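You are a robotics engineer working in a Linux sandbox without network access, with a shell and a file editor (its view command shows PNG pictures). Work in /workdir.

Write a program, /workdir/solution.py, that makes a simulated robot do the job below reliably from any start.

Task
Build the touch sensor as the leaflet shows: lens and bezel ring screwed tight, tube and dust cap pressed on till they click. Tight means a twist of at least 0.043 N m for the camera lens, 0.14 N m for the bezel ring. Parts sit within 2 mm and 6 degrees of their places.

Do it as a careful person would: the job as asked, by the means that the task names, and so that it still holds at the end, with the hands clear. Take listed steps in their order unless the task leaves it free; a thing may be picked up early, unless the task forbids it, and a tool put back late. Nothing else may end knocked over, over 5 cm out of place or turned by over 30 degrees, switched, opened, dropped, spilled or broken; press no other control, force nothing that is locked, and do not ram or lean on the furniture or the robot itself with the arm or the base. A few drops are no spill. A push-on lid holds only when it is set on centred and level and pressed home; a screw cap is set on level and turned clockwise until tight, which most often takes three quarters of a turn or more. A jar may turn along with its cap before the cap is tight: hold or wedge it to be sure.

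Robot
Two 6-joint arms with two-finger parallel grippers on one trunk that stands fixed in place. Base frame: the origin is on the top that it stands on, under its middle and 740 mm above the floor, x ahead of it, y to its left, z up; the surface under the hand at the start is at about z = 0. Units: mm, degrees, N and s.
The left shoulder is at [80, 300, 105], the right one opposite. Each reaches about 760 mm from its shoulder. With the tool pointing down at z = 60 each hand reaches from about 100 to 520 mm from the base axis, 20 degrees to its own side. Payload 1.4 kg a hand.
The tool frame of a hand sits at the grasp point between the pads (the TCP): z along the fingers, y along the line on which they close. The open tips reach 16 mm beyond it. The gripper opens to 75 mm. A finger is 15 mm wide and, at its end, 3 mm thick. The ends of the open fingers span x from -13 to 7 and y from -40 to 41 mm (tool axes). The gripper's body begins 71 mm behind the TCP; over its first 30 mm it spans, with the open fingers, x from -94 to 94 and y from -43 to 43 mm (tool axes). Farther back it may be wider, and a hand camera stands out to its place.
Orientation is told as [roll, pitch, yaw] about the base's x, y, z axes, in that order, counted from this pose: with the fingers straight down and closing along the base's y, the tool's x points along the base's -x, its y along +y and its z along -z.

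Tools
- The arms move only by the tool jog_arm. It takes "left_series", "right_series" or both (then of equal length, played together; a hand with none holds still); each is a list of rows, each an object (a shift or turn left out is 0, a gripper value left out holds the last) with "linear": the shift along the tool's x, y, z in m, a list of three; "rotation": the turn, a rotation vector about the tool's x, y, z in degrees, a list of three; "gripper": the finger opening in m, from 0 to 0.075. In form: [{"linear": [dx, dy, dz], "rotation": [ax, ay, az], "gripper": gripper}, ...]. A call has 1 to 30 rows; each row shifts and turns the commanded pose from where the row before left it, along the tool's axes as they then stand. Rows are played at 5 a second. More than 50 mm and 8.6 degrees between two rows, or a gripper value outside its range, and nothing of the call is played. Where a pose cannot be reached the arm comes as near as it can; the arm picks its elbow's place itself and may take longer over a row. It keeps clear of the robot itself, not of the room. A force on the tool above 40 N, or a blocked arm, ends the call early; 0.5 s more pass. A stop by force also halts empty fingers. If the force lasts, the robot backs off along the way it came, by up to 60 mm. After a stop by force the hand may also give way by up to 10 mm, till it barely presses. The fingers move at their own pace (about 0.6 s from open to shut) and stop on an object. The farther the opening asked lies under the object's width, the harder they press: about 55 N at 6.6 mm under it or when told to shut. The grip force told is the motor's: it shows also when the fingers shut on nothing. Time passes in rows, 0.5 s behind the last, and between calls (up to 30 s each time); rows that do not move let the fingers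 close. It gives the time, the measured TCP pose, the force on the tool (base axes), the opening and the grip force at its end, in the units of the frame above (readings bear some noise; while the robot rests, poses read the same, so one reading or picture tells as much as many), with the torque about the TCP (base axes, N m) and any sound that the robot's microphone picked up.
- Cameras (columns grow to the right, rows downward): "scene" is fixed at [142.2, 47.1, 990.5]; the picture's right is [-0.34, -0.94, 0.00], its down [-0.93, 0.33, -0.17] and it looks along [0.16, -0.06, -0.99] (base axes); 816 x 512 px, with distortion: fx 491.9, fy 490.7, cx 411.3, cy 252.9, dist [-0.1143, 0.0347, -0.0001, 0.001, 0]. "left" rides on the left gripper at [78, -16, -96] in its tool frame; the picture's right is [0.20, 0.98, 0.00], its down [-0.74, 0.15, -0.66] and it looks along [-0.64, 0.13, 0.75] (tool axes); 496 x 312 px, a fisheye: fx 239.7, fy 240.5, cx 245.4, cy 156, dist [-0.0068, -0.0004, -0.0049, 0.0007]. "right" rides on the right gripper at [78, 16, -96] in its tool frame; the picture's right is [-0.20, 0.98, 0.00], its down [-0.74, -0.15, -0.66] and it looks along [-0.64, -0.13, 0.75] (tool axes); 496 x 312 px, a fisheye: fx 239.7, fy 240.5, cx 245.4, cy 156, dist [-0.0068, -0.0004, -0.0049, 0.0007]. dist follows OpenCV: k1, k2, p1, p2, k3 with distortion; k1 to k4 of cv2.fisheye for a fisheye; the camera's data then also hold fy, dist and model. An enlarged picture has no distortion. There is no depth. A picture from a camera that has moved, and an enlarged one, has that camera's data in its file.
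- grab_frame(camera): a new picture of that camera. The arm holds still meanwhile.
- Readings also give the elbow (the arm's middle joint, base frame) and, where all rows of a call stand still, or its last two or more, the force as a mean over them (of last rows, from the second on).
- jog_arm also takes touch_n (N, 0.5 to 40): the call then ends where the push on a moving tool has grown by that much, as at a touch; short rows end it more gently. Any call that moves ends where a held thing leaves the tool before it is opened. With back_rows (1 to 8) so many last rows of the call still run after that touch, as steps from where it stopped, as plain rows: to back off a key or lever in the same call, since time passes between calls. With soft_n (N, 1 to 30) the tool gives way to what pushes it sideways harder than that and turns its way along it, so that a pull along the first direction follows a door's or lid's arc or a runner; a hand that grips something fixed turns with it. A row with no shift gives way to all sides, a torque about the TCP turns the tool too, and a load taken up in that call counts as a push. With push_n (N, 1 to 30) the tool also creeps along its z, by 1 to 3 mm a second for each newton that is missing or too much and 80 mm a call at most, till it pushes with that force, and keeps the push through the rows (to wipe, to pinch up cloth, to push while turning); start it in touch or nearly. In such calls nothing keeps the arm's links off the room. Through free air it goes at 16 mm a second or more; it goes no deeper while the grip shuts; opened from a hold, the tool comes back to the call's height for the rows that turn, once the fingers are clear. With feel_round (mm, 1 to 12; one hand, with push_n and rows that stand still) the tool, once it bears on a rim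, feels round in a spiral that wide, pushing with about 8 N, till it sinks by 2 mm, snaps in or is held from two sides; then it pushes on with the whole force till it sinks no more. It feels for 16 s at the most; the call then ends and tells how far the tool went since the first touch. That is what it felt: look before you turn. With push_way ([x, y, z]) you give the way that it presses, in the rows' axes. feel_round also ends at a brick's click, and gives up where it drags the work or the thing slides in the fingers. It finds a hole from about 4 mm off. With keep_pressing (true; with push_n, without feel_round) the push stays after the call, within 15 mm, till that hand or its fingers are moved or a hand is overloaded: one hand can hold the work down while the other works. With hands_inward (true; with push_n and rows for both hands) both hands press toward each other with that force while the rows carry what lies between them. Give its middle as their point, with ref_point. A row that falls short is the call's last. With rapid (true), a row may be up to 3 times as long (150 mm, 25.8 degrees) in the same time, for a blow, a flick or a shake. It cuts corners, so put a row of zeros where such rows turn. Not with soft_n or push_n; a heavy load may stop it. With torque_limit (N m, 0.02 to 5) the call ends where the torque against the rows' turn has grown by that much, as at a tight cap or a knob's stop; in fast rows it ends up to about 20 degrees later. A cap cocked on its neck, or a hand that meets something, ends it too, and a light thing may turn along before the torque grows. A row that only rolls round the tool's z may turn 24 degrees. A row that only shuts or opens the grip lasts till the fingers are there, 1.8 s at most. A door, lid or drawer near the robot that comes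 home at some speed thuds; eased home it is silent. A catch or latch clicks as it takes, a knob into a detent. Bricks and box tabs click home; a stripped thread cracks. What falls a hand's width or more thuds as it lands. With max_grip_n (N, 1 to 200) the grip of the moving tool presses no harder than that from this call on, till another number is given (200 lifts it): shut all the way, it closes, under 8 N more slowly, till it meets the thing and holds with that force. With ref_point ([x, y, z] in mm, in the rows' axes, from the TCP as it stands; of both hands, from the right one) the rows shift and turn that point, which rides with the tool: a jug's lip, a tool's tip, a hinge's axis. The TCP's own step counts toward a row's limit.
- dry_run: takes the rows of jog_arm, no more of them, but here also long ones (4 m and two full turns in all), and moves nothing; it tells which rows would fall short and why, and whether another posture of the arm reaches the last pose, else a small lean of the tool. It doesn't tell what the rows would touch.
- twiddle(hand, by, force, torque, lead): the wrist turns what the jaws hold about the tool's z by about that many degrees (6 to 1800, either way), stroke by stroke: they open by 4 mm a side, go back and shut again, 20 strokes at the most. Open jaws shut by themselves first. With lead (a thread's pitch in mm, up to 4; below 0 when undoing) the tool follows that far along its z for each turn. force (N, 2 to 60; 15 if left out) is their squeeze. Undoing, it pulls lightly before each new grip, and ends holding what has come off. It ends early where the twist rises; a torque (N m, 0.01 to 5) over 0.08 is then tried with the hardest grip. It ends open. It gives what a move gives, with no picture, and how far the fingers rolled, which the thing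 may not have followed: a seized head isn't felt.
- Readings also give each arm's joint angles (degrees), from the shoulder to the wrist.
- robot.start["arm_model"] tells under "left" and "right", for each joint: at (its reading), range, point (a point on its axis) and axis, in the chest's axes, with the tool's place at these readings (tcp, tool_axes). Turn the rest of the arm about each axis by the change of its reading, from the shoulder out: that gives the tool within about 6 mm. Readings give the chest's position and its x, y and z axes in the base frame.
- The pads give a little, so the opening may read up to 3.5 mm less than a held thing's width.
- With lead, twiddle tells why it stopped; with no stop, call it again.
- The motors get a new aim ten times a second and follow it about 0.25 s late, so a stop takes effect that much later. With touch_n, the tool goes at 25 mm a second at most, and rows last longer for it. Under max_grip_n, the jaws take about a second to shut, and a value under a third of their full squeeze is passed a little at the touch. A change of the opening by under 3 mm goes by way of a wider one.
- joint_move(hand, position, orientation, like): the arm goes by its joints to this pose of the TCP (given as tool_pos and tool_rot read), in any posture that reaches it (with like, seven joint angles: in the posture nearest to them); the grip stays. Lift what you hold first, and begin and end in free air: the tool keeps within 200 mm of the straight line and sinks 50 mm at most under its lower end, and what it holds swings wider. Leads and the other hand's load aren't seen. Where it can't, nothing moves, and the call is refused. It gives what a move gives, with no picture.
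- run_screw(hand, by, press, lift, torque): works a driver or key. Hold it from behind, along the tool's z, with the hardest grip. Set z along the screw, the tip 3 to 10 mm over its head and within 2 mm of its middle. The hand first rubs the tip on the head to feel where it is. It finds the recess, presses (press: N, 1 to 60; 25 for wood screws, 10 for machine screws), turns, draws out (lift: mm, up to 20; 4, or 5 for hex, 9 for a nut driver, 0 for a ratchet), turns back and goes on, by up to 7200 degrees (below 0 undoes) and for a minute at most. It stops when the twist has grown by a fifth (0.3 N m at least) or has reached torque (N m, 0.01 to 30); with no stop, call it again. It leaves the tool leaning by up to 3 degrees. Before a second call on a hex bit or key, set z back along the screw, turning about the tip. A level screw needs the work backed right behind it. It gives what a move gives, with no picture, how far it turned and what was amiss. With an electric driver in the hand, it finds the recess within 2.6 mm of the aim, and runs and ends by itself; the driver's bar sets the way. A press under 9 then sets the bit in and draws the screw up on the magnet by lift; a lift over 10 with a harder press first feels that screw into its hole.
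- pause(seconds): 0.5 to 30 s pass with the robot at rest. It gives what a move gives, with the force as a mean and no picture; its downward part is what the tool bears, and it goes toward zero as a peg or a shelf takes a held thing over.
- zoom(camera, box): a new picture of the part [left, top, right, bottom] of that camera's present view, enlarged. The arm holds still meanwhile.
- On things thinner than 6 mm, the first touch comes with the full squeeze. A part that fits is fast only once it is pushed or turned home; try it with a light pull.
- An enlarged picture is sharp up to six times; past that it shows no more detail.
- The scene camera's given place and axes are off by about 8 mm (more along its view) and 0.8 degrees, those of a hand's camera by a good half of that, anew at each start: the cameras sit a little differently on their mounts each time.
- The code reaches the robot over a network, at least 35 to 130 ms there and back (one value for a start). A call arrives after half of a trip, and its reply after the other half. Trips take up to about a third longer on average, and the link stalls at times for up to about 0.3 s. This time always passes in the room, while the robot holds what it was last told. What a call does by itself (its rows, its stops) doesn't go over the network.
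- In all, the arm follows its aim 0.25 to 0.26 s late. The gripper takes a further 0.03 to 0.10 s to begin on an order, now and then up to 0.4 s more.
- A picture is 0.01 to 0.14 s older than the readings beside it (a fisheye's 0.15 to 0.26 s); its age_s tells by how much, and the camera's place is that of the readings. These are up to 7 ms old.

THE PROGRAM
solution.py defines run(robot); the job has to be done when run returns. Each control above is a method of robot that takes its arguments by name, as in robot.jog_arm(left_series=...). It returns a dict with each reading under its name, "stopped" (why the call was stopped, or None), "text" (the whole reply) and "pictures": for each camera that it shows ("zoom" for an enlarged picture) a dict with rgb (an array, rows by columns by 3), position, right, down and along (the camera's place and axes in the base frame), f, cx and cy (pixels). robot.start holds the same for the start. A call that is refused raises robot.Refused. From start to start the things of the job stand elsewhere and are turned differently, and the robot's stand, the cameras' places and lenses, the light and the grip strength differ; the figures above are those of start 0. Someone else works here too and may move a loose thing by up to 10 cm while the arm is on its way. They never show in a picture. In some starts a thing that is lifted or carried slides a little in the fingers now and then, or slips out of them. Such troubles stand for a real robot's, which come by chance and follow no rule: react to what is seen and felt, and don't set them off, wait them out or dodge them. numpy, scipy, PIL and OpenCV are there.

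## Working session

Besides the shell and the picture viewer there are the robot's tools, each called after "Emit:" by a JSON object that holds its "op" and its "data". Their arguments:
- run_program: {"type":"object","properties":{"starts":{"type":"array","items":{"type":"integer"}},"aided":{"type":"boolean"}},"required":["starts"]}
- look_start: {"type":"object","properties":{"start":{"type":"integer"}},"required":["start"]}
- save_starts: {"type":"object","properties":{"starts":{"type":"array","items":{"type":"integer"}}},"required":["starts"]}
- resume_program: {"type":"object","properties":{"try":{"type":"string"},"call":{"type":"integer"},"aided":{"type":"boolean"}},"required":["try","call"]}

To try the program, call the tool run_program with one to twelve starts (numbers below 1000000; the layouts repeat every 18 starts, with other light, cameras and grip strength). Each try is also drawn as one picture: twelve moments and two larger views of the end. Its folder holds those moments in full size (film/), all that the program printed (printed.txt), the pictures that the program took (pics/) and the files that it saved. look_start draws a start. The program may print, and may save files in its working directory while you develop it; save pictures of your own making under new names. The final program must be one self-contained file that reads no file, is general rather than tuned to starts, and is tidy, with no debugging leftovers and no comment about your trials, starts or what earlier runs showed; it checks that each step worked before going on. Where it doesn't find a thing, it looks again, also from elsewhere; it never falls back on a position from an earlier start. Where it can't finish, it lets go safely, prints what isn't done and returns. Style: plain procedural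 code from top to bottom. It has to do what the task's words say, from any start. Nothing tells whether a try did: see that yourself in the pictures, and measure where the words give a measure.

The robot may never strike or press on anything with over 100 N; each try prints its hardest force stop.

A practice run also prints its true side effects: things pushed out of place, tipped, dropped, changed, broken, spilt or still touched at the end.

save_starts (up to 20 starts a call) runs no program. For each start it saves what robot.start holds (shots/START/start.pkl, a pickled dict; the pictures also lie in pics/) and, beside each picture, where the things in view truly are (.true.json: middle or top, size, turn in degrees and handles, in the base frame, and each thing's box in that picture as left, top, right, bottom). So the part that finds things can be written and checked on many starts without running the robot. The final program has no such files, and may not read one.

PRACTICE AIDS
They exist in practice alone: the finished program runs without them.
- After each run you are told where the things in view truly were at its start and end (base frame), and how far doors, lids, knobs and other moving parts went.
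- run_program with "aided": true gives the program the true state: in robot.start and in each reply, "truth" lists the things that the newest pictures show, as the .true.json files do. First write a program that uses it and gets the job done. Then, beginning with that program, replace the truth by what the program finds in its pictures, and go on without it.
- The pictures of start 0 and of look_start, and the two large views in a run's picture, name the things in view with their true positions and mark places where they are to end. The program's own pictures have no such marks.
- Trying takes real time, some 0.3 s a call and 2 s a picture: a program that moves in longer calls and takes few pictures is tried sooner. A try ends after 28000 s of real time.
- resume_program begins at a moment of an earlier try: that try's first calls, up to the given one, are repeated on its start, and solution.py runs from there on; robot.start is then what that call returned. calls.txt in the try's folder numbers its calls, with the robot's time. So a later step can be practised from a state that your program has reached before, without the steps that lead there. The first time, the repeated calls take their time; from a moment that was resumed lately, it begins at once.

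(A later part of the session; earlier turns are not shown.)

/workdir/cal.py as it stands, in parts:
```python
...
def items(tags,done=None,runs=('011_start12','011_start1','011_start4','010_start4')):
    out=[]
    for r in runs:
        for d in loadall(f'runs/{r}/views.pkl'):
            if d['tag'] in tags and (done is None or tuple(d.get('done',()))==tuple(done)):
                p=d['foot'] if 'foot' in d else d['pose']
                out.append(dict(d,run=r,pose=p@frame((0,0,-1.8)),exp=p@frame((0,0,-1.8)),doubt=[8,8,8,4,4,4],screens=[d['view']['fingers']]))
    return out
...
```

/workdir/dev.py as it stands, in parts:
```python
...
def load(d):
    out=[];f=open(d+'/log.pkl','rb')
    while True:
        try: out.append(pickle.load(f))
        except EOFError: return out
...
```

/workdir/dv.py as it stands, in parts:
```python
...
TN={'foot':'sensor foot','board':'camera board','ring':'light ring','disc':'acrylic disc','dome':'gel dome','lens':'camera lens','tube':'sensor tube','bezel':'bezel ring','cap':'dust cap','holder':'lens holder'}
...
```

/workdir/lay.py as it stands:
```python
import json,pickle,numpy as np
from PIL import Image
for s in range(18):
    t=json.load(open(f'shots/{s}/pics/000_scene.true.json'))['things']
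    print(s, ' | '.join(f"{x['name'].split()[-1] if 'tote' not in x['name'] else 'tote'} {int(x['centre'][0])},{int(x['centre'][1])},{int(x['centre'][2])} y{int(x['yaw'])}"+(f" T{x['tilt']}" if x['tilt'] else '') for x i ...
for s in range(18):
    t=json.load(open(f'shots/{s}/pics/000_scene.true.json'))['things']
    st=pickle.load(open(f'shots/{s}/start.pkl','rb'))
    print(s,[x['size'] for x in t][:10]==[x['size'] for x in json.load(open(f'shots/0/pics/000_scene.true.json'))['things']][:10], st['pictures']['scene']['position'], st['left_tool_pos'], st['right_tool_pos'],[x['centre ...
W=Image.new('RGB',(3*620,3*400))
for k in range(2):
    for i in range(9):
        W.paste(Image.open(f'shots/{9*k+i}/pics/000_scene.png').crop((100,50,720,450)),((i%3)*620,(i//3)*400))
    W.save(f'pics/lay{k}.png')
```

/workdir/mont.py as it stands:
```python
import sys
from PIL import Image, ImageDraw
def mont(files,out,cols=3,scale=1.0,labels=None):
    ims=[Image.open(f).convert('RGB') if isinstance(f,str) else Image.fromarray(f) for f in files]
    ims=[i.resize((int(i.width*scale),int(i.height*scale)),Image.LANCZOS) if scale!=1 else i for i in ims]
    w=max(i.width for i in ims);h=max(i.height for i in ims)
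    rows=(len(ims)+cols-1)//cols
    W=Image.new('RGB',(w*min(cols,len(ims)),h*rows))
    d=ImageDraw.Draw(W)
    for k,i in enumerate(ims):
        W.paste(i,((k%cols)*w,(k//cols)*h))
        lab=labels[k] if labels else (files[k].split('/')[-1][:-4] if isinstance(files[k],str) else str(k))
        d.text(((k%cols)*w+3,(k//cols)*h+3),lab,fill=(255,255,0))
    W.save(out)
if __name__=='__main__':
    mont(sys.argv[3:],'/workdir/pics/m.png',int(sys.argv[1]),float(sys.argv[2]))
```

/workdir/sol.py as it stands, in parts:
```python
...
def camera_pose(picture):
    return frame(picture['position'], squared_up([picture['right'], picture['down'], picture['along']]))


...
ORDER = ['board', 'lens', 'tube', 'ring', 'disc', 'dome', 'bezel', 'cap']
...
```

```bash
cd /workdir; cat dv.py; echo -----; echo ----; head -20 runs/012_start12/out.txt; python3 lay.py
```

```text
"""development helpers round sol.py"""
import sys,pickle,time,os
sys.path.insert(0,'/workdir')
import sol
from sol import *
from dev import Rec,load
from mont import mont
np.set_printoptions(precision=2,suppress=True,linewidth=190)
cv2.setNumThreads(1)
TN={'foot':'sensor foot','board':'camera board','ring':'light ring','disc':'acrylic disc','dome':'gel dome','lens':'camera lens','tube':'sensor tube','bezel':'bezel ring','cap':'dust cap','holder':'lens holder'}
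def startno(): return int(os.getcwd().split('start')[-1])
def truth(name,r=None):
    for t in (r or bot.reply).get('truth',()):
        if t['name']==TN[name]: return t
def true_pose(name,r=None):
    t=truth(name,r);return upright((*t['centre'][:2],t['foot_top_z'][0]),t['yaw'])
def draw(view,items,scale=1,gamma=.6):
    im=cv2.resize((255*(view.rgb/255.)**gamma).astype(np.uint8),None,fx=scale,fy=scale,interpolation=cv2.INTER_CUBIC)
    for k,(shape,pose,screens) in enumerate(items):
        P,T=visible_edges(view,shape,pose,screens)
        for u in (project(view,carry(pose,P))+.5)*scale-.5:
            cv2.circle(im,tuple(int(round(x*16)) for x in np.clip(u,-1e4,1e4)),int(10+3*scale),((255,0,255),(255,255,0),(0,255,0))[k%3],-1,cv2.LINE_AA,4)
    return im
def slim(view): return {k:v for k,v in vars(view).items() if k not in('sharp','soft')}
def fat(d):
    v=SimpleNamespace(**d);v.sharp=edge_field(v.rgb,1.0);v.soft=edge_field(v.rgb,3.0);return v
def keep(tag,view,**k):
    with open('views.pkl','ab') as f: pickle.dump(dict(tag=tag,view=slim(view),t=bot.reply['t'],truth=bot.reply.get('truth'),**k),f)
def loadall(fn):
    out=[]
    with open(fn,'rb') as f:
        while True:
            try: out.append(pickle.load(f))
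            except EOFError: return out
def notes(r=None):
    r=r or bot.reply
    return [l for l in r['text'].split('\n') if not l.startswith(('left_','right_','chest','t:'))]
def show(arm,tag=''):
    r=bot.reply;h=arm.hand
    print(tag,r['t'],tool_pose(arm)[:3,3],'F',r[h+'_wrist_force'],'T',r[h+'_torque'],'w',r[h+'_grip_width'],r[h+'_gripper_force'],notes(),flush=True)
class Light(Rec):
    def __getattr__(s,n):
        def call(**k):
            r=getattr(s.r,n)(**k)
            pickle.dump((n,k,{a:b for a,b in r.items() if a!='pictures'},{h:bot.arms[h].aim.copy() for h in getattr(bot,'arms',{})}),s.f); s.f.flush()
            return r
        return call
def begin(robot):
    bot.robot=Light(robot);bot.reply=robot.start
    bot.arms={h:new_arm(h,robot.start) for h in HANDS}
def hop(arm,goal,z=125):
    """crude transit for experiments"""
    regain_step(arm)
    q0=joints(arm);a=true_chain(arm,q0)[0];path=[]
    def polar(T): 
        d=T[:3,3]-arm.base;az=heading(d);return np.array([np.hypot(*d[:2]),az,T[2,3],wrap(heading(T[:3,1])-90-az)])
    A,B=polar(a),polar(goal);A1=A.copy();B1=B.copy();A1[2]=max(z,A[2]);B1[2]=max(z,B[2])
    for P,Q in((A,A1),(A1,B1),(B1,B)):
        n=int(1.5*max(abs(P[0]-Q[0])/35,abs(P[1]-Q[1])/6,abs(P[2]-Q[2])/30,abs(P[3]-Q[3]+P[1]-Q[1])/8,abs(P[3]-Q[3])/8))+1
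        for s in eased(n):
            r,az,zz,tw=P+(Q-P)*s;p=arm.base+r*along(az);p[2]=zz
            path.append(reachable(arm,hand_pose(p,az+tw)))
    q=solve(arm,goal)
    if allowed(arm,q): path.append(q)
    ok=play(arm,with_lead(q0,path),rest=2)
    if not ok: print('HOP FAILED',notes())
def log(*a):
    with open('out.txt','a') as f: print(*a,file=f)
def show(arm,tag=''):
    r=bot.reply;h=arm.hand
    log(tag,r['t'],tool_pose(arm)[:3,3],'F',r[h+'_wrist_force'],'T',r[h+'_torque'],'w',r[h+'_grip_width'],r[h+'_gripper_force'],notes())
-----
----
foot [131.09  90.48   2.08] 0.5298038303844625
foot [130.32  88.92   1.78] 0.5155668353626514
== grip 10 409.1 yaw 16.5 (-92.0, 10.0) (-29.0, [124.0, 82.0]) lag [-0.13 -0.44 -0.88 -0.14 -0.51  0.52] Tz 0.0 F [-1.3, 0.6, -1.4] 27.9  []
a 413.9 yaw -73.3 (-92.0, 10.0) (-29.0, [124.0, 82.0]) lag [ 0.23  0.78 -1.06 -0.14  0.08 -0.94] Tz 0.06 F [0.2, 1.6, -0.3] 28.3  []
b 418.7 yaw -163.4 (-92.0, 10.0) (-29.0, [124.0, 82.0]) lag [ 0.46 -0.74  0.95  0.26 -0.21 -0.66] Tz 0.03 F [0.9, -1.2, 1.1] 28.0  []
open 424.5 yaw -73.5 (-92.0, 10.0) (-29.0, [124.0, 82.0]) lag [-0.25  0.45 -0.98  0.65 -0.14  0.54] Tz 0.01 F [-1.2, 1.3, -1.1] 0.1  []
foot [130.34  89.48   2.07] 0.5120492647960623
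== grip 10 436.5 yaw 16.4 (-92.0, 10.0) (-29.0, [124.0, 82.0]) lag [-0.27 -0.1  -0.02  0.6   0.43 -0.19] Tz 0.03 F [-0.1, -1.1, -0.6] 29.0  []
s 437.6 yaw 15.5 (-92.0, 10.0) (-29.0, [124.0, 82.0]) lag [ 0.16  0.17 -0.4  -0.05  0.06 -0.54] Tz 0.03 F [-0.9, -0.2, -0.1] 29.0  []
s 438.9 yaw 14.1 (-92.0, 10.0) (-29.0, [124.0, 82.0]) lag [ 0.1   0.45 -0.67 -0.03  0.05 -0.7 ] Tz 0.01 F [-0.2, 0.7, -0.2] 28.8  []
s 440.1 yaw 12.5 (-92.0, 10.0) (-29.0, [124.0, 82.0]) lag [ 0.17  0.66 -0.9  -0.03  0.12 -0.54] Tz 0.0 F [-0.4, 1.4, 0.4] 29.6  []
s 441.3 yaw 11.0 (-92.0, 10.0) (-29.0, [124.0, 82.0]) lag [ 0.22  0.71 -1.14 -0.14  0.08 -0.97] Tz 0.02 F [-0.4, 0.9, -0.8] 28.9  []
s 442.5 yaw 9.2 (-92.0, 10.0) (-29.0, [124.0, 82.0]) lag [ 0.21  0.99 -1.29 -0.13 -0.   -1.2 ] Tz 0.04 F [0.4, 2.8, -0.1] 28.8  []
s 443.6 yaw 6.1 (-92.0, 10.0) (-29.0, [124.0, 82.0]) lag [ 0.41  0.85 -1.36 -0.17  0.05 -0.88] Tz 0.01 F [-0.9, 1.7, -0.3] 29.2  []
s 444.8 yaw 2.3 (-92.0, 10.0) (-29.0, [124.0, 82.0]) lag [ 0.4   0.79 -1.3  -0.21  0.08 -1.09] Tz 0.02 F [-0.8, 1.9, -0.7] 29.2  []
open 449.6 yaw -73.4 (-92.0, 10.0) (-29.0, [124.0, 82.0]) lag [ 0.57  0.67 -1.09  0.49  0.44 -0.5 ] Tz 0.07 F [-0.8, 2.0, -0.7] 0.0  []
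foot [130.66  89.28   2.02] 0.5245587955048654
== grip 20 458.8 yaw 16.3 (-92.0, 10.0) (-29.0, [124.0, 82.0]) lag [-0.38  0.7   0.44  0.14  0.48  0.04] Tz -0.03 F [0.1, -0.6, 1.1] 29.8  []
s 460.0 yaw 15.7 (-92.0, 10.0) (-29.0, [124.0, 82.0]) lag [ 0.03  0.02 -0.43  0.    0.08 -0.78] Tz 0.02 F [-0.2, 0.5, -1.1] 29.9  []
s 461.2 yaw 14.1 (-92.0, 10.0) (-29.0, [124.0, 82.0]) lag [ 0.15  0.25 -0.61 -0.04  0.06 -0.56] Tz 0.01 F [0.3, 0.7, -0.6] 29.6  []
0 foot 358,-3,15 y-7 | board 309,174,8 y-80 | ring 304,269,7 y170 | disc 236,30,7 y119 | dome 285,-178,11 y111 | lens 112,124,10 y-34 | tube 372,90,24 y102 | ring 463,-118,17 y176 | cap 256,-365,11 y76 | holder 255,205,6 y-90 | leaflet 634,-14,133 y-85
1 foot 164,-70,15 y-134 | board 303,352,8 y-121 | ring 309,225,7 y-128 | disc 306,-8,7 y-71 | dome 250,-306,11 y85 | lens 305,415,10 y-16 | tube 278,120,24 y-171 | ring 393,95,17 y-177 | cap 313,-110,11 y97 | holder 205,255,6 y-90 | leaflet 571,17,133 y-85
2 foot 279,-73,15 y133 | board 355,224,8 y32 | ring 80,119,7 y-59 | disc 332,125,7 y-43 | dome 242,-243,11 y-15 | lens 271,155,10 y154 | tube 152,-138,24 y105 | ring 197,68,17 y-1 | cap 231,-431,11 y1 | holder 205,155,6 y-90 | leaflet 522,-32,133 y-91
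3 foot 297,-57,15 y21 | board 425,-80,8 y150 | ring 135,193,7 y51 | disc 392,-200,7 y100 | dome 416,5,11 y56 | lens 309,305,10 y172 | tube 169,10,24 y52 | ring 368,111,17 y-21 | cap 148,-188,11 y41 | holder 255,205,6 y-90 | leaflet 588,17,133 y-87
4 foot 137,86,15 y-1 | board 370,286,8 y-138 | ring 216,207,7 y-104 | disc 136,-52,7 y-54 | dome 252,-281,11 y-136 | lens 221,124,10 y94 | tube 322,194,24 y30 | ring 281,-37,17 y-134 | cap 338,-188,11 y141 | holder 255,305,6 y-90 | leaflet 612,88,133 y-86
5 foot 423,-143,15 y-8 | board 201,247,8 y125 | ring 419,41,7 y89 | disc 314,-307,7 y48 | dome 129,-6,11 y-73 | lens 287,23,10 y87 | tube 221,120,24 y71 | ring 94,-110,17 y99 | cap 297,-172,11 y-8 | holder 255,205,6 y-90 | leaflet 654,-36,133 y-92
6 foot 228,28,15 y104 | board 268,204,8 y98 | ring 159,183,7 y59 | disc 327,133,7 y-17 | dome 433,-25,11 y-92 | lens 377,291,10 y-94 | tube 340,48,24 y-104 | ring 299,-164,17 y-103 | cap 287,-261,11 y-16 | holder 255,305,6 y-90 | leaflet 601,39,133 y-95
7 foot 228,92,15 y178 | board 208,-312,8 y-152 | ring 235,-179,7 y-20 | disc 328,16,7 y-91 | dome 65,164,11 y-4 | lens 94,95,10 y-33 | tube 8,-99,24 y69 | ring -39,198,17 y-19 | cap 284,196,11 y-131 | holder 145,-105,6 y90
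8 foot 159,16,15 y-4 | board 213,-154,8 y-108 | ring 354,266,7 y75 | disc 269,-91,7 y32 | dome 287,-346,11 y-78 | lens 294,34,10 y-107 | tube 145,239,24 y-74 | ring 373,11,17 y100 | cap 332,-254,11 y-173 | holder 255,205,6 y-90 | leaflet 593,-12,133 y-99
9 foot 297,49,15 y74 | board 138,195,8 y-19 | ring 342,179,7 y-158 | disc 189,-228,7 y-132 | dome 194,-146,11 y141 | lens 198,115,10 y10 | tube 409,-7,24 y-62 | ring 338,-196,17 y157 | cap 328,-100,11 y-163 | holder 255,205,6 y-90 | leaflet 619,-30,133 y-92
10 foot 209,67,15 y-171 | board 436,-53,8 y-37 | ring 346,412,7 y71 | disc 290,245,7 y112 | dome 149,-66,11 y-82 | lens 315,156,10 y40 | tube 382,66,24 y-150 | ring 198,-172,17 y-163 | cap 282,-51,11 y-55 | holder 255,305,6 y-90 | leaflet 587,42,133 y-95
11 foot 428,105,15 y125 | board 152,147,8 y162 | ring 392,316,7 y146 | disc 176,69,7 y21 | dome 196,-85,11 y89 | lens 252,486,10 y60 | tube 260,155,24 y92 | ring 431,-136,17 y-69 | cap 220,-204,11 y66 | holder 255,305,6 y-90 | leaflet 611,52,133 y-89
12 foot 124,81,15 y42 | board 419,-112,8 y166 | ring 380,112,7 y-52 | disc 342,-208,7 y57 | dome 252,-220,11 y-44 | lens 309,179,10 y31 | tube 252,70,24 y-166 | ring 150,-57,17 y121 | cap 267,-30,11 y166 | holder 255,205,6 y-90 | leaflet 589,-73,133 y-83
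13 foot 379,-6,15 y-36 | board 330,162,8 y-107 | ring 117,128,7 y119 | disc 254,-279,7 y69 | dome 255,-32,11 y12 | lens 172,-192,10 y108 | tube 400,155,24 y85 | ring 379,-175,17 y-48 | cap 368,-285,11 y-48 | holder 255,105,6 y-90 | leaflet 594,-27,133 y-95
14 foot 420,18,15 y-176 | board 319,11,8 y-111 | ring 272,356,7 y22 | disc 132,-97,7 y148 | dome 297,-147,11 y-124 | lens 261,25,10 y115 | tube 171,52,24 y-113 | ring 204,-304,17 y104 | cap 319,-66,11 y-86 | holder 255,205,6 y-90 | leaflet 633,7,133 y-95
15 foot 306,-64,15 y-100 | board 164,-125,8 y-96 | ring 443,-13,7 y-179 | disc 356,77,7 y51 | dome 309,-194,11 y100 | lens 228,251,10 y106 | tube 126,25,24 y72 | ring 409,-194,17 y-43 | cap 203,-248,11 y72 | holder 255,105,6 y-90 | leaflet 651,-93,133 y-93
16 foot 268,55,15 y12 | board 131,354,8 y26 | ring 382,351,7 y50 | disc 158,112,7 y-51 | dome 156,-36,11 y86 | lens 188,329,10 y-112 | tube 293,215,24 y67 | ring 230,-74,17 y176 | cap 187,-194,11 y137 | holder 255,305,6 y-90 | leaflet 563,128,133 y-94
17 foot 236,-153,15 y-80 | ring 170,224,7 y-169 | disc 282,-307,7 y-57 | dome 158,-425,11 y-168 | lens 160,-2,10 y-153 | tube 23,-154,24 y-162 | ring 289,-457,17 y50 | cap 361,-73,11 y42 | leaflet 592,-233,133 y-89 | holder 205,55,6 y-90
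0 True [142.2  47.1 990.5] [398.2, 294.1, 120.1] [398.3, -295.1, 125.1] [[560.0, 460.0, 38.0], [560.0, -460.0, 38.0]]
1 False [ -28.4 -134.9 1006.9] [397.3, 294.2, 122.1] [395.5, -294.4, 126.5] [[510.0, -410.0, 38.0], [510.0, 510.0, 38.0]]
2 False [-158.   371.3  915.2] [398.2, 293.5, 116.9] [397.1, -294.4, 125.0] [[510.0, 410.0, 38.0], [510.0, -510.0, 38.0]]
3 True [ 115.  -115.5  981.1] [397.6, 293.9, 117.9] [397.6, -293.7, 125.2] [[560.0, 460.0, 38.0], [560.0, -460.0, 38.0]]
4 True [-124.1  -46.6  954.6] [397.5, 293.8, 117.3] [398.0, -293.6, 125.4] [[560.0, -360.0, 38.0], [560.0, 560.0, 38.0]]
5 True [ 134.6  -28.5 1010.6] [397.4, 293.9, 117.7] [397.7, -294.0, 125.2] [[560.0, 460.0, 38.0], [560.0, -460.0, 38.0]]
6 True [-40.  -50.3 966.6] [397.4, 294.0, 116.8] [398.6, -294.6, 124.3] [[560.0, -360.0, 38.0], [560.0, 560.0, 38.0]]
7 True [ 390.7 -106.5 1046.3] [396.9, 293.8, 117.9] [397.5, -294.5, 125.6] []
8 True [-106.5   90.9 1000.3] [397.6, 294.0, 117.2] [397.4, -293.6, 125.5] [[560.0, 460.0, 38.0], [560.0, -460.0, 38.0]]
9 True [  54.3 -113.5  953.1] [397.2, 293.7, 111.9] [397.8, -293.5, 124.3] [[560.0, 460.0, 38.0], [560.0, -460.0, 38.0]]
10 True [  89.3   84.3 1037.7] [397.7, 293.1, 116.9] [397.6, -294.2, 124.8] [[560.0, -360.0, 38.0], [560.0, 560.0, 38.0]]
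11 True [ -68.7   62.4 1369.9] [396.5, 294.5, 122.6] [397.9, -294.7, 124.5] [[560.0, -360.0, 38.0], [560.0, 560.0, 38.0]]
12 True [  41.    17.9 1026.1] [397.2, 293.9, 117.2] [398.1, -293.7, 124.6] [[560.0, 460.0, 38.0], [560.0, -460.0, 38.0]]
13 False [  2.6 236.6 976.6] [398.5, 294.7, 116.6] [398.1, -294.3, 124.3] [[560.0, 360.0, 38.0], [560.0, -560.0, 38.0]]
14 True [  21.8 -129.9 1001. ] [396.8, 294.7, 118.1] [397.9, -294.4, 125.0] [[560.0, 460.0, 38.0], [560.0, -460.0, 38.0]]
15 False [-116.8   13.6 1349.4] [397.1, 294.8, 121.2] [396.8, -294.2, 126.5] [[560.0, 360.0, 38.0], [560.0, -560.0, 38.0]]
16 True [-157.5 -498.8  735.8] [397.5, 293.6, 116.6] [397.6, -294.0, 124.7] [[560.0, -360.0, 38.0], [560.0, 560.0, 38.0]]
17 False [-140.1 -487.6 1360.1] [397.8, 294.0, 118.5] [398.1, -295.1, 125.1] [[510.0, 310.0, 38.0], [510.0, -610.0, 38.0]]
```

```bash
cd /workdir; ls runs/012_start12 runs/012_start12/film; cat runs/012_start12/printed.txt | head -30; sed -n 190,204p runs/012_start12/calls.txt; echo; sed -n 190,204p runs/011_start12/calls.txt; diff <(head -200 runs/012_start12/calls.txt) <(head -200 runs/011_start12/calls.txt) | head -20; cat runs/011_start12/out.txt | cut -c1-260 | sed -n 1,75p
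```

```text
runs/012_start12:
calls.txt
film
film.png
log.pkl
out.txt
pics
printed.txt
solution.py

runs/012_start12/film:
00_0s.png
01_23s.png
02_43s.png
03_75s.png
04_100s.png
05_142s.png
06_172s.png
07_234s.png
08_291s.png
09_369s.png
10_437s.png
11_514s.png
190 349.3 s jog_arm
191 350.0 s jog_arm
192 350.8 s jog_arm
193 350.9 s zoom
194 351.1 s zoom
195 369.5 s jog_arm
196 369.5 s zoom
197 369.7 s zoom
198 385.9 s twiddle
199 387.9 s twiddle
200 390.0 s twiddle
201 392.9 s jog_arm
202 394.7 s jog_arm
203 395.4 s joint_move
204 400.9 s jog_arm

190 349.8 s jog_arm
191 350.6 s jog_arm
192 351.4 s jog_arm
193 351.4 s zoom
194 351.6 s zoom
195 370.1 s jog_arm
196 370.1 s zoom
197 370.3 s zoom
198 397.1 s twiddle
199 452.5 s twiddle
200 491.5 s twiddle
201 527.1 s twiddle
202 528.0 s jog_arm
203 529.4 s jog_arm
204 530.4 s jog_arm
6c6
< 6 5.9 s zoom
---
> 6 6.0 s zoom
8c8
< 8 7.4 s zoom
---
> 8 7.5 s zoom
11c11
< 11 15.0 s jog_arm
---
> 11 15.1 s jog_arm
13c13
< 13 16.0 s zoom
---
> 13 16.1 s zoom
15,138c15,138
< 15 17.3 s zoom
< 16 18.5 s jog_arm
< 17 18.6 s zoom
cal0 foot [ 1.25  7.02 -0.55  0.34  2.01 -0.78] 0.57
cal1 foot [ 1.09  8.18 -1.    0.51  0.85 -0.78] 0.59
cal2 foot [ 1.97  9.12  0.41  0.72  2.36 -0.41] 0.58
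cal0 foot [-5.38  6.03  8.26  1.65 -1.2  -3.45] 0.56
cal1 foot [ 3.36  7.62  4.01  0.85 -2.64 -3.57] 0.59
cal2 foot [-6.36  6.06  9.16  1.93 -0.48 -3.4 ] 0.58
side 0.5698581265873012
side 0.56480346162476
board twist 141.51838698182718
far foot [6.67 7.67 2.9  1.42 1.7  0.73] 0.56
near foot [ 1.73 -0.75 -0.54 -0.76  0.28  0.14] 0.56
at foot [-0.58 -0.57 -0.47 -0.14  0.2  -0.16] 0.56
closed 157.0 [132.46  87.07  30.65] F [-0.3, 0.3, 8.2] T [0.01, -0.06, 0.0] w 41.5 51.0 ["left joints allow a turn about the tool's z of: [150.0, -90.0]"]
held foot [-0.09  0.13  0.28  0.   -0.58 -0.35] 0.62
held foot [ 1.26  0.13 28.32] [ -0.52   1.7  -80.61]
===== board right
far board [-9.27  4.32 -3.24  0.65  2.25 -1.48] 0.66
near board [-1.73 -0.59 -0.47 -0.46 -0.3  -0.05] 0.61
at board [ 0.23  0.62 -0.76 -0.12 -0.5  -0.14] 0.59
closed 190.1 [ 407.51 -108.12   17.99] F [-0.6, -1.0, 1.7] T [0.0, -0.02, -0.02] w 15.2 51.8 ["right joints allow a turn about the tool's z of: [70.0, -170.0]"]
held board [-0.7  -0.46 -0.06  0.31 -0.24  0.12] 0.5
held board [-0.57  0.21 22.26] [  1.54   0.13 179.8 ]
high board rel [ 4.64  6.22 48.69] [-0.21 -0.41  1.66] ag 0.56 0.55 foot moved [-6.46 -1.65  1.04  0.41  0.26 -2.16] held [ 0.1   0.13 21.78]
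low board rel [ 1.78  2.73 35.22] [0.42 0.04 0.14] ag 0.57 0.46 foot moved [-2.63  0.78  0.11  0.43  0.1   0.23] held [-0.31  0.07 22.42]
  truth (array([-0.19,  4.47, 34.  ]), -29.0, 1, [123.0, 82.0], -29.0)
set board rel [-2.06  2.17 31.37] [ 0.77  0.16 -0.26] ag 0.57 0.56 foot moved [ 0.05 -1.98 -0.22 -0.25  0.05  0.24] held [-0.4   0.   22.58]
settled False truth (array([-3.69,  2.53, 30.  ]), -29.0, 1, [123.0, 82.0], -29.0)
felt 234.9 [116.14  80.31  53.69] F [-0.6, 0.5, 8.2] T [-0.06, 0.09, -0.01] w 15.2 50.7 ["right joints allow a turn about the tool's z of: [190.0, -50.0]", 'the right tool went since the first touch: [0.5, 0.4, -0.1]']
  rel [-0.14  3.11 30.2 ] truth (array([-2.81,  3.01, 30.  ]), -28.0, 2, [123.0, 82.0], -29.0)
in board rel [-2.16  3.38 31.23] [2.96 1.04 0.83] ag 0.58 0.57 foot moved [ 1.47 -0.41 -1.39 -0.09  0.1  -0.26] held [-0.44 -0.02 22.62]
again board rel [-1.58  2.21 31.25] [3.16 0.9  0.74] ag 0.59 0.55 foot moved [ 0.45  0.23  1.21  0.04 -0.07 -0.03] held [-0.47 -0.05 22.67]
off [ 1.32 -0.62  1.29]
set board rel [-0.29  1.13 31.85] [ 0.01  0.06 -0.01] ag 0.59 0.46 foot moved [ 0.83 -1.28 -0.33  0.26 -0.21 -0.07] held [-0.45 -0.06 22.63]
settled True truth (array([-0.48,  0.87, 31.  ]), -28.0, 1, [123.0, 82.0], -29.0)
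felt 263.0 [115.82  76.7   45.26] F [-0.1, -1.4, 8.0] T [0.0, 0.1, 0.06] w 15.2 51.2 ["right joints allow a turn about the tool's z of: [180.0, -50.0]", 'the right tool went since the first touch: [0.2, -0.6, -0.3]']
  rel [-1.41 -1.07 22.22] truth (array([ 0.,  0., 22.]), -29.0, 0, [123.0, 82.0], -29.0)
in board rel [ 1.29  0.05 22.78] [ 1.21  0.97 -0.82] ag 0.57 0.55 foot moved [-2.78  1.35 -0.76 -0.4   0.12  0.14] held [-0.62 -0.05 22.84]
DONE board (array([ 0.,  0., 22.]), -30.0, 0, [123.0, 82.0], -29.0) [22.0, 38.0]
side 0.5232005588125532
===== lens left
far lens [ 2.36  5.94 -2.31 -0.56  0.64  0.  ] 0.65
near lens [ 2.44  0.79  0.91 -0.1   0.14  0.01] 0.55
at lens [-0.01 -0.19  0.2  -0.05 -0.03  0.  ] 0.55
closed 336.6 [314.33 186.32  25.26] F [-1.2, 0.4, -0.2] T [0.02, 0.03, -0.01] w 18.1 51.3 ["left joints allow a turn about the tool's z of: [120.0, -120.0]"]
held lens [ 0.    1.36  0.86  0.99  0.05 -0.02] 0.6
held lens [ 0.55  0.43 25.44] [ -0.25   0.76 -56.78]
high lens rel [ -1.34 -12.8   50.55] [-0.96 -2.12 11.65] ag 0.66 0.5 foot moved [7.49 7.35 3.63 0.84 1.36 0.22] held [ 0.56  0.47 25.19]
low lens rel [ 0.65 -2.68 44.11] [ 0.19 -0.54 11.67] ag 0.64 0.49 foot moved [-0.12  0.27 -0.26  0.03  0.51 -0.02] held [ 0.56  0.51 25.21]
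  truth (array([ 0.58, -3.11, 45.  ]), -17.0, 1, [123.0, 82.0], -29.0)
set lens rel [ 0.67 -1.75 38.17] [-0.21 -0.   11.45] ag 0.65 0.5 foot moved [ 0.2   0.22  0.66 -0.05 -0.17  0.13] held [ 0.22  0.59 25.52]
settled True truth (array([ 0.48, -0.87, 40.  ]), -17.0, 2, [123.0, 82.0], -29.0)
felt 370.1 [136.14  88.55  61.69] F [-3.9, 0.2, 9.1] T [-0.1, -0.06, 0.01] w 18.1 50.7 ["left joints allow a turn about the tool's z of: [110.0, -130.0]", 'the left tool went since the first touch: [1.7, 5.3, -3.0]']
  rel [ 3.15  0.83 32.3 ] truth (array([ 1.75,  0.97, 35.  ]), -16.0, 4, [123.0, 82.0], -29.0)
in lens rel [ 1.46  0.19 33.83] [-2.15  2.57 12.21] ag 0.65 0.49 foot moved [ 1.51 -1.73 -1.96 -0.27 -0.39  0.2 ] held [ 0.17  0.57 25.63]
twiddle 397.1 [132.24  89.67  61.26] F [-0.2, 1.5, 0.3] T [-0.01, 0.04, 0.03] w 29.8 0.0 ['fingers rolled: 180.0', 'strokes: 5']
(array([ 0.,  0., 34.]), 168.0, 0, [123.0, 82.0], -29.0) [-1.75  1.09 33.53]
twiddle 452.5 [130.07  92.65  58.73] F [0.0, 0.6, -0.3] T [-0.02, -0.01, 0.06] w 49.6 0.0 ['fingers rolled: 360.0', 'strokes: 8']
(array([ 0.,  0., 33.]), 167.0, 0, [123.0, 82.0], -29.0) [-5.24  3.08 30.93]
twiddle 491.5 [126.6   91.97  59.36] F [0.3, 1.2, 0.6] T [-0.04, 0.0, 0.01] w 30.4 0.1 ['fingers rolled: 360.0', 'strokes: 6']
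(array([ 0.,  0., 32.]), 171.0, 0, [123.0, 82.0], -29.0) [-7.87  0.97 31.49]
twiddle 527.1 [129.86  89.79  55.47] F [0.0, -1.3, -0.1] T [-0.01, 0.0, -0.03] w 50.8 0.0 ['fingers rolled: 156.0', 'strokes: 4', 'stopped: the twist at the wrist rose to the torque asked for']
(array([ 0.,  0., 31.]), 12.0, 0, [123.0, 82.0], -29.0) [-3.78  1.13 27.71]
DONE lens (array([ 0.,  0., 31.]), 12.0, 0, [123.0, 82.0], -29.0) [31.0, 51.0]
side 0.46507456288511523
===== tube left
far tube [ 3.42  8.37  3.52 -0.26  0.39 -0.  ] 0.46
near tube [1.24 0.77 0.35 0.5  0.53 0.04] 0.44
at tube [ 1.02 -0.74 -1.09 -0.13  0.01  0.12] 0.46
closed 592.1 [256.95  78.89  44.59] F [0.5, -1.6, -0.2] T [0.01, 0.0, 0.05] w 48.3 51.0 ["left joints allow a turn about the tool's z of: [120.0, -120.0]"]
held tube [-1.93  0.17  0.49 -0.38  0.23  0.16] 0.41
held tube [ 0.81 -0.38 41.1 ] [  0.96  -0.72 115.6 ]
high tube rel [ -3.74 -13.46  67.04] [   0.02    1.72 -160.74] ag 0.49 0.53 foot moved [ 8.59  6.89  0.34 -0.93  0.48  0.29] held [ 0.89 -0.3  41.11]
mid tube rel [-1.7  -1.6  52.52] [   1.12   -0.07 -161.15] ag 0.53 0.48 foot moved [ 0.43 -1.06  0.31  0.14  0.75  0.39] held [ 0.97 -0.34 41.02]
mid tube rel [ 1.66 -0.68 38.17] [  -0.6     1.17 -161.22] ag 0.55 0.45 foot moved [-2.22 -0.68  0.22 -1.01 -0.04 -0.23] held [ 1.01 -0.37 40.92]
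low tube rel [-0.18 -0.91 23.87] [  -0.61    0.41 -161.02] ag 0.55 0.5 foot moved [ 0.29 -0.98 -0.02 -0.63 -0.11 -0.04] held [ 1.  -0.4 41. ]
```

```bash
cd /workdir; cat mont.py; python3 mont.py 3 0.75 shots/{0,2,7,11,16,17}/pics/*scene.png; grep -n "dry_run" *.py old/* | head
```

```text
import sys
from PIL import Image, ImageDraw
def mont(files,out,cols=3,scale=1.0,labels=None):
    ims=[Image.open(f).convert('RGB') if isinstance(f,str) else Image.fromarray(f) for f in files]
    ims=[i.resize((int(i.width*scale),int(i.height*scale)),Image.LANCZOS) if scale!=1 else i for i in ims]
    w=max(i.width for i in ims);h=max(i.height for i in ims)
    rows=(len(ims)+cols-1)//cols
    W=Image.new('RGB',(w*min(cols,len(ims)),h*rows))
    d=ImageDraw.Draw(W)
    for k,i in enumerate(ims):
        W.paste(i,((k%cols)*w,(k//cols)*h))
        lab=labels[k] if labels else (files[k].split('/')[-1][:-4] if isinstance(files[k],str) else str(k))
        d.text(((k%cols)*w+3,(k//cols)*h+3),lab,fill=(255,255,0))
    W.save(out)
if __name__=='__main__':
    mont(sys.argv[3:],'/workdir/pics/m.png',int(sys.argv[1]),float(sys.argv[2]))
```

View /workdir/pics/m.png

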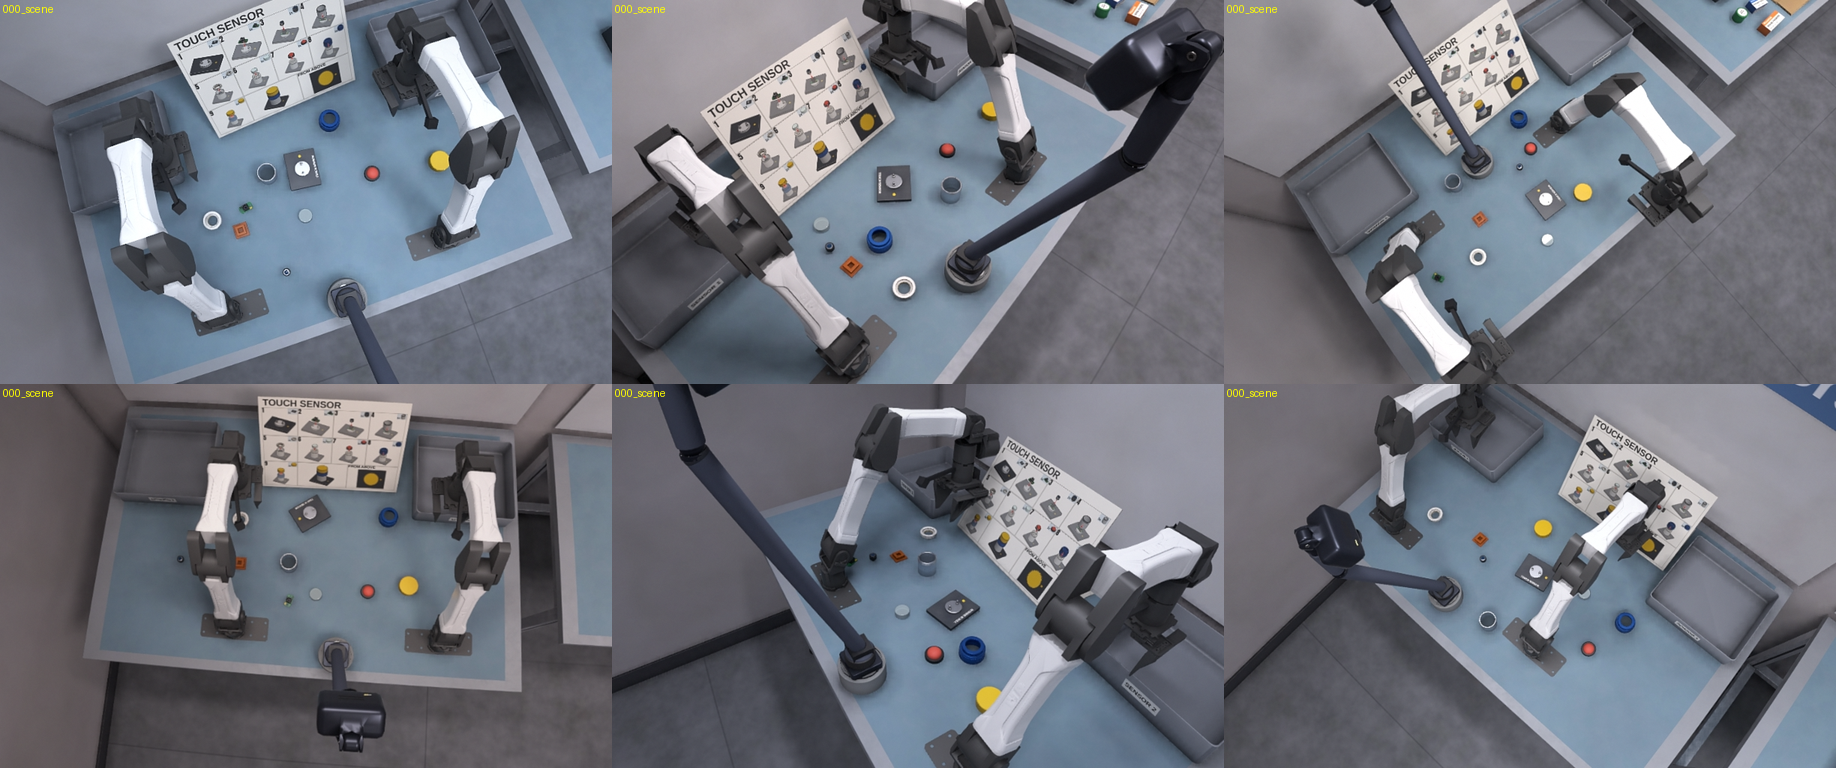

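```bash
cd /workdir; python3 - <<'E'
import pickle,json,glob
s=pickle.load(open('shots/0/start.pkl','rb'))
for k,p in s['pictures'].items(): print(k,{a:(b if a!='rgb' else b.shape) for a,b in p.items()})
print(glob.glob('shots/0/*'),glob.glob('shots/0/pics/*'))
print(json.load(open(glob.glob('shots/0/pics/*scene*.true.json')[0])))
E
cat > d1.py <<'E'
from dv import *
import json,glob
def pixel_of(pic,pose,P):
    l=(P-pose[:3,3])@pose[:3,:3];xy=l[...,:2]/np.maximum(l[...,2:],1);r2=(xy**2).sum(-1,keepdims=True);k=pic['dist']
    return xy*(1+k[0]*r2+k[1]*r2**2)*(pic['f'],pic['fy'])+(pic['cx'],pic['cy'])
def tr(n):
    t=json.load(open(glob.glob(f'shots/{n}/pics/*scene*.true.json')[0]));t=t if isinstance(t,list) else t['things'];return {a['name']:a for a in t}
if __name__=='__main__':
  ims=[]
  for name in ['foot']+ORDER+['holder']:
    for n in range(18):
        pic=pickle.load(open(f'shots/{n}/start.pkl','rb'))['pictures']['scene'];t=tr(n).get(TN[name])
        if not t: ims.append(np.zeros((100,100,3),np.uint8));continue
        g=np.stack(np.meshgrid(np.arange(-50,50.),np.arange(-50,50.)),-1)*(1.5 if name=='foot' else 1);P=np.dstack([t['centre'][0]-g[...,1],t['centre'][1]-g[...,0],0*g[...,0]+t['centre'][2]])
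        u=pixel_of(pic,camera_pose(pic),P).astype(np.float32);ims.append(cv2.remap(pic['rgb'],u,None,cv2.INTER_CUBIC))
  mont(ims,'pics/m.png',18,1,labels=[str(i%18) for i in range(len(ims))])
E
python3 d1.py
```

```text
scene {'position': array([142.2,  47.1, 990.5]), 'right': array([-0.3356, -0.942 ,  0.    ]), 'down': array([-0.9291,  0.3309, -0.1651]), 'along': array([ 0.1555, -0.0554, -0.9863]), 'f': 491.9, 'cx': 411.3, 'cy': 252.9, 'fy': 490.7, 'dist': array([-1.143e-01,  3.470e-02, -1.000e-04,  1.000e-03,  0.000e+00]), 'model': 'radial', 'age_s': 0.05, 'rgb': (512, 816, 3)}
right {'position': array([ 321.1, -279.4,  221.4]), 'right': array([0.2064, 0.9784, 0.0077]), 'down': array([ 0.741 , -0.1615,  0.6518]), 'along': array([ 0.639 , -0.1289, -0.7584]), 'f': 239.7, 'cx': 245.4, 'cy': 156.0, 'fy': 240.5, 'dist': array([-0.0068, -0.0004, -0.0049,  0.0007]), 'model': 'fisheye', 'age_s': 0.203, 'rgb': (312, 496, 3)}
left {'position': array([320.2, 280. , 217.7]), 'right': array([-0.2086,  0.978 , -0.0112]), 'down': array([0.7388, 0.165 , 0.6535]), 'along': array([ 0.641 ,  0.128 , -0.7568]), 'f': 239.7, 'cx': 245.4, 'cy': 156.0, 'fy': 240.5, 'dist': array([-0.0068, -0.0004, -0.0049,  0.0007]), 'model': 'fisheye', 'age_s': 0.197, 'rgb': (312, 496, 3)}
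['shots/0/start.pkl', 'shots/0/pics'] ['shots/0/pics/000_scene.png', 'shots/0/pics/000_left.json', 'shots/0/pics/000_left.png', 'shots/0/pics/000_scene.json', 'shots/0/pics/000_scene.true.json', 'shots/0/pics/000_right.true.json', 'shots/0/pics/000_right.png', 'shots/0/pics/000_left.true.json', 'shots/0/pics/000_right.json']
{'time_s': 0.0, 'things': [{'name': 'sensor foot', 'centre': [358.0, -3.0, 15.0], 'size': [104.0, 84.0, 30.0], 'yaw': -7.0, 'tilt': 0, 'foot_top_z': [0.0, 30.0], 'box': [378, 197, 428, 255]}, {'name': 'camera board', 'centre': [309.0, 174.0, 8.0], 'size': [36.0, 20.0, 16.0], 'yaw': -80.0, 'tilt': 0, 'foot_top_z': [0.0, 16.0], 'box': [318, 269, 337, 285]}, {'name': 'light ring', 'centre': [304.0, 269.0, 7.0], 'size': [49.0, 49.0, 14.0], 'yaw': 170.0, 'tilt': 0, 'foot_top_z': [0.0, 14.0], 'box': [271, 281, 295, 306]}, {'name': 'acrylic disc', 'centre': [236.0, 30.0, 7.0], 'size': [36.0, 36.0, 14.0], 'yaw': 119.0, 'tilt': 0, 'foot_top_z': [0.0, 14.0], 'box': [398, 278, 416, 297]}, {'name': 'gel dome', 'centre': [285.0, -178.0, 11.0], 'size': [43.0, 43.0, 22.0], 'yaw': 111.0, 'tilt': 0, 'foot_top_z': [0.0, 22.0], 'box': [485, 221, 507, 242]}, {'name': 'camera lens', 'centre': [112.0, 124.0, 10.0], 'size': [20.0, 20.0, 20.0], 'yaw': -34.0, 'tilt': 0, 'foot_top_z': [0.0, 20.0], 'box': [376, 357, 387, 369]}, {'name': 'sensor tube', 'centre': [372.0, 90.0, 24.0], 'size': [49.0, 49.0, 48.0], 'yaw': 102.0, 'tilt': 0, 'foot_top_z': [0.0, 48.0], 'box': [342, 217, 370, 247]}, {'name': 'bezel ring', 'centre': [463.0, -118.0, 17.0], 'size': [57.0, 57.0, 34.0], 'yaw': 176.0, 'tilt': 0, 'foot_top_z': [0.0, 34.0], 'box': [425, 146, 453, 176]}, {'name': 'dust cap', 'centre': [256.0, -365.0, 11.0], 'size': [56.0, 56.0, 21.0], 'yaw': 76.0, 'tilt': 0, 'foot_top_z': [0.0,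 21.0], 'box': [570, 201, 599, 229]}, {'name': 'lens holder', 'centre': [255.0, 205.0, 6.0], 'size': [38.0, 38.0, 12.0], 'yaw': -90.0, 'tilt': 0, 'foot_top_z': [0.0, 12.0], 'box': [309, 295, 333, 319]}, {'name': 'first sensor tote', 'centre': [560.0, 460.0, 38.0], 'size': [300.0, 260.0, 75.0], 'yaw': -90.0, 'tilt': 0, 'foot_top_z': [0.0, 75.0], 'box': [69, 119, 248, 288]}, {'name': 'second sensor tote', 'centre': [560.0, -460.0, 38.0], 'size': [300.0, 260.0, 75.0], 'yaw': -90.0, 'tilt': 0, 'foot_top_z': [0.0, 75.0], 'box': [486, -13, 669, 149]}, {'name': 'leaflet', 'centre': [634.0, -14.0, 133.0], 'size': [420.0, 193.0, 265.0], 'yaw': -85.0, 'tilt': 0, 'foot_top_z': [0.0, 265.0], 'box': [219, -24, 474, 185]}]}
```

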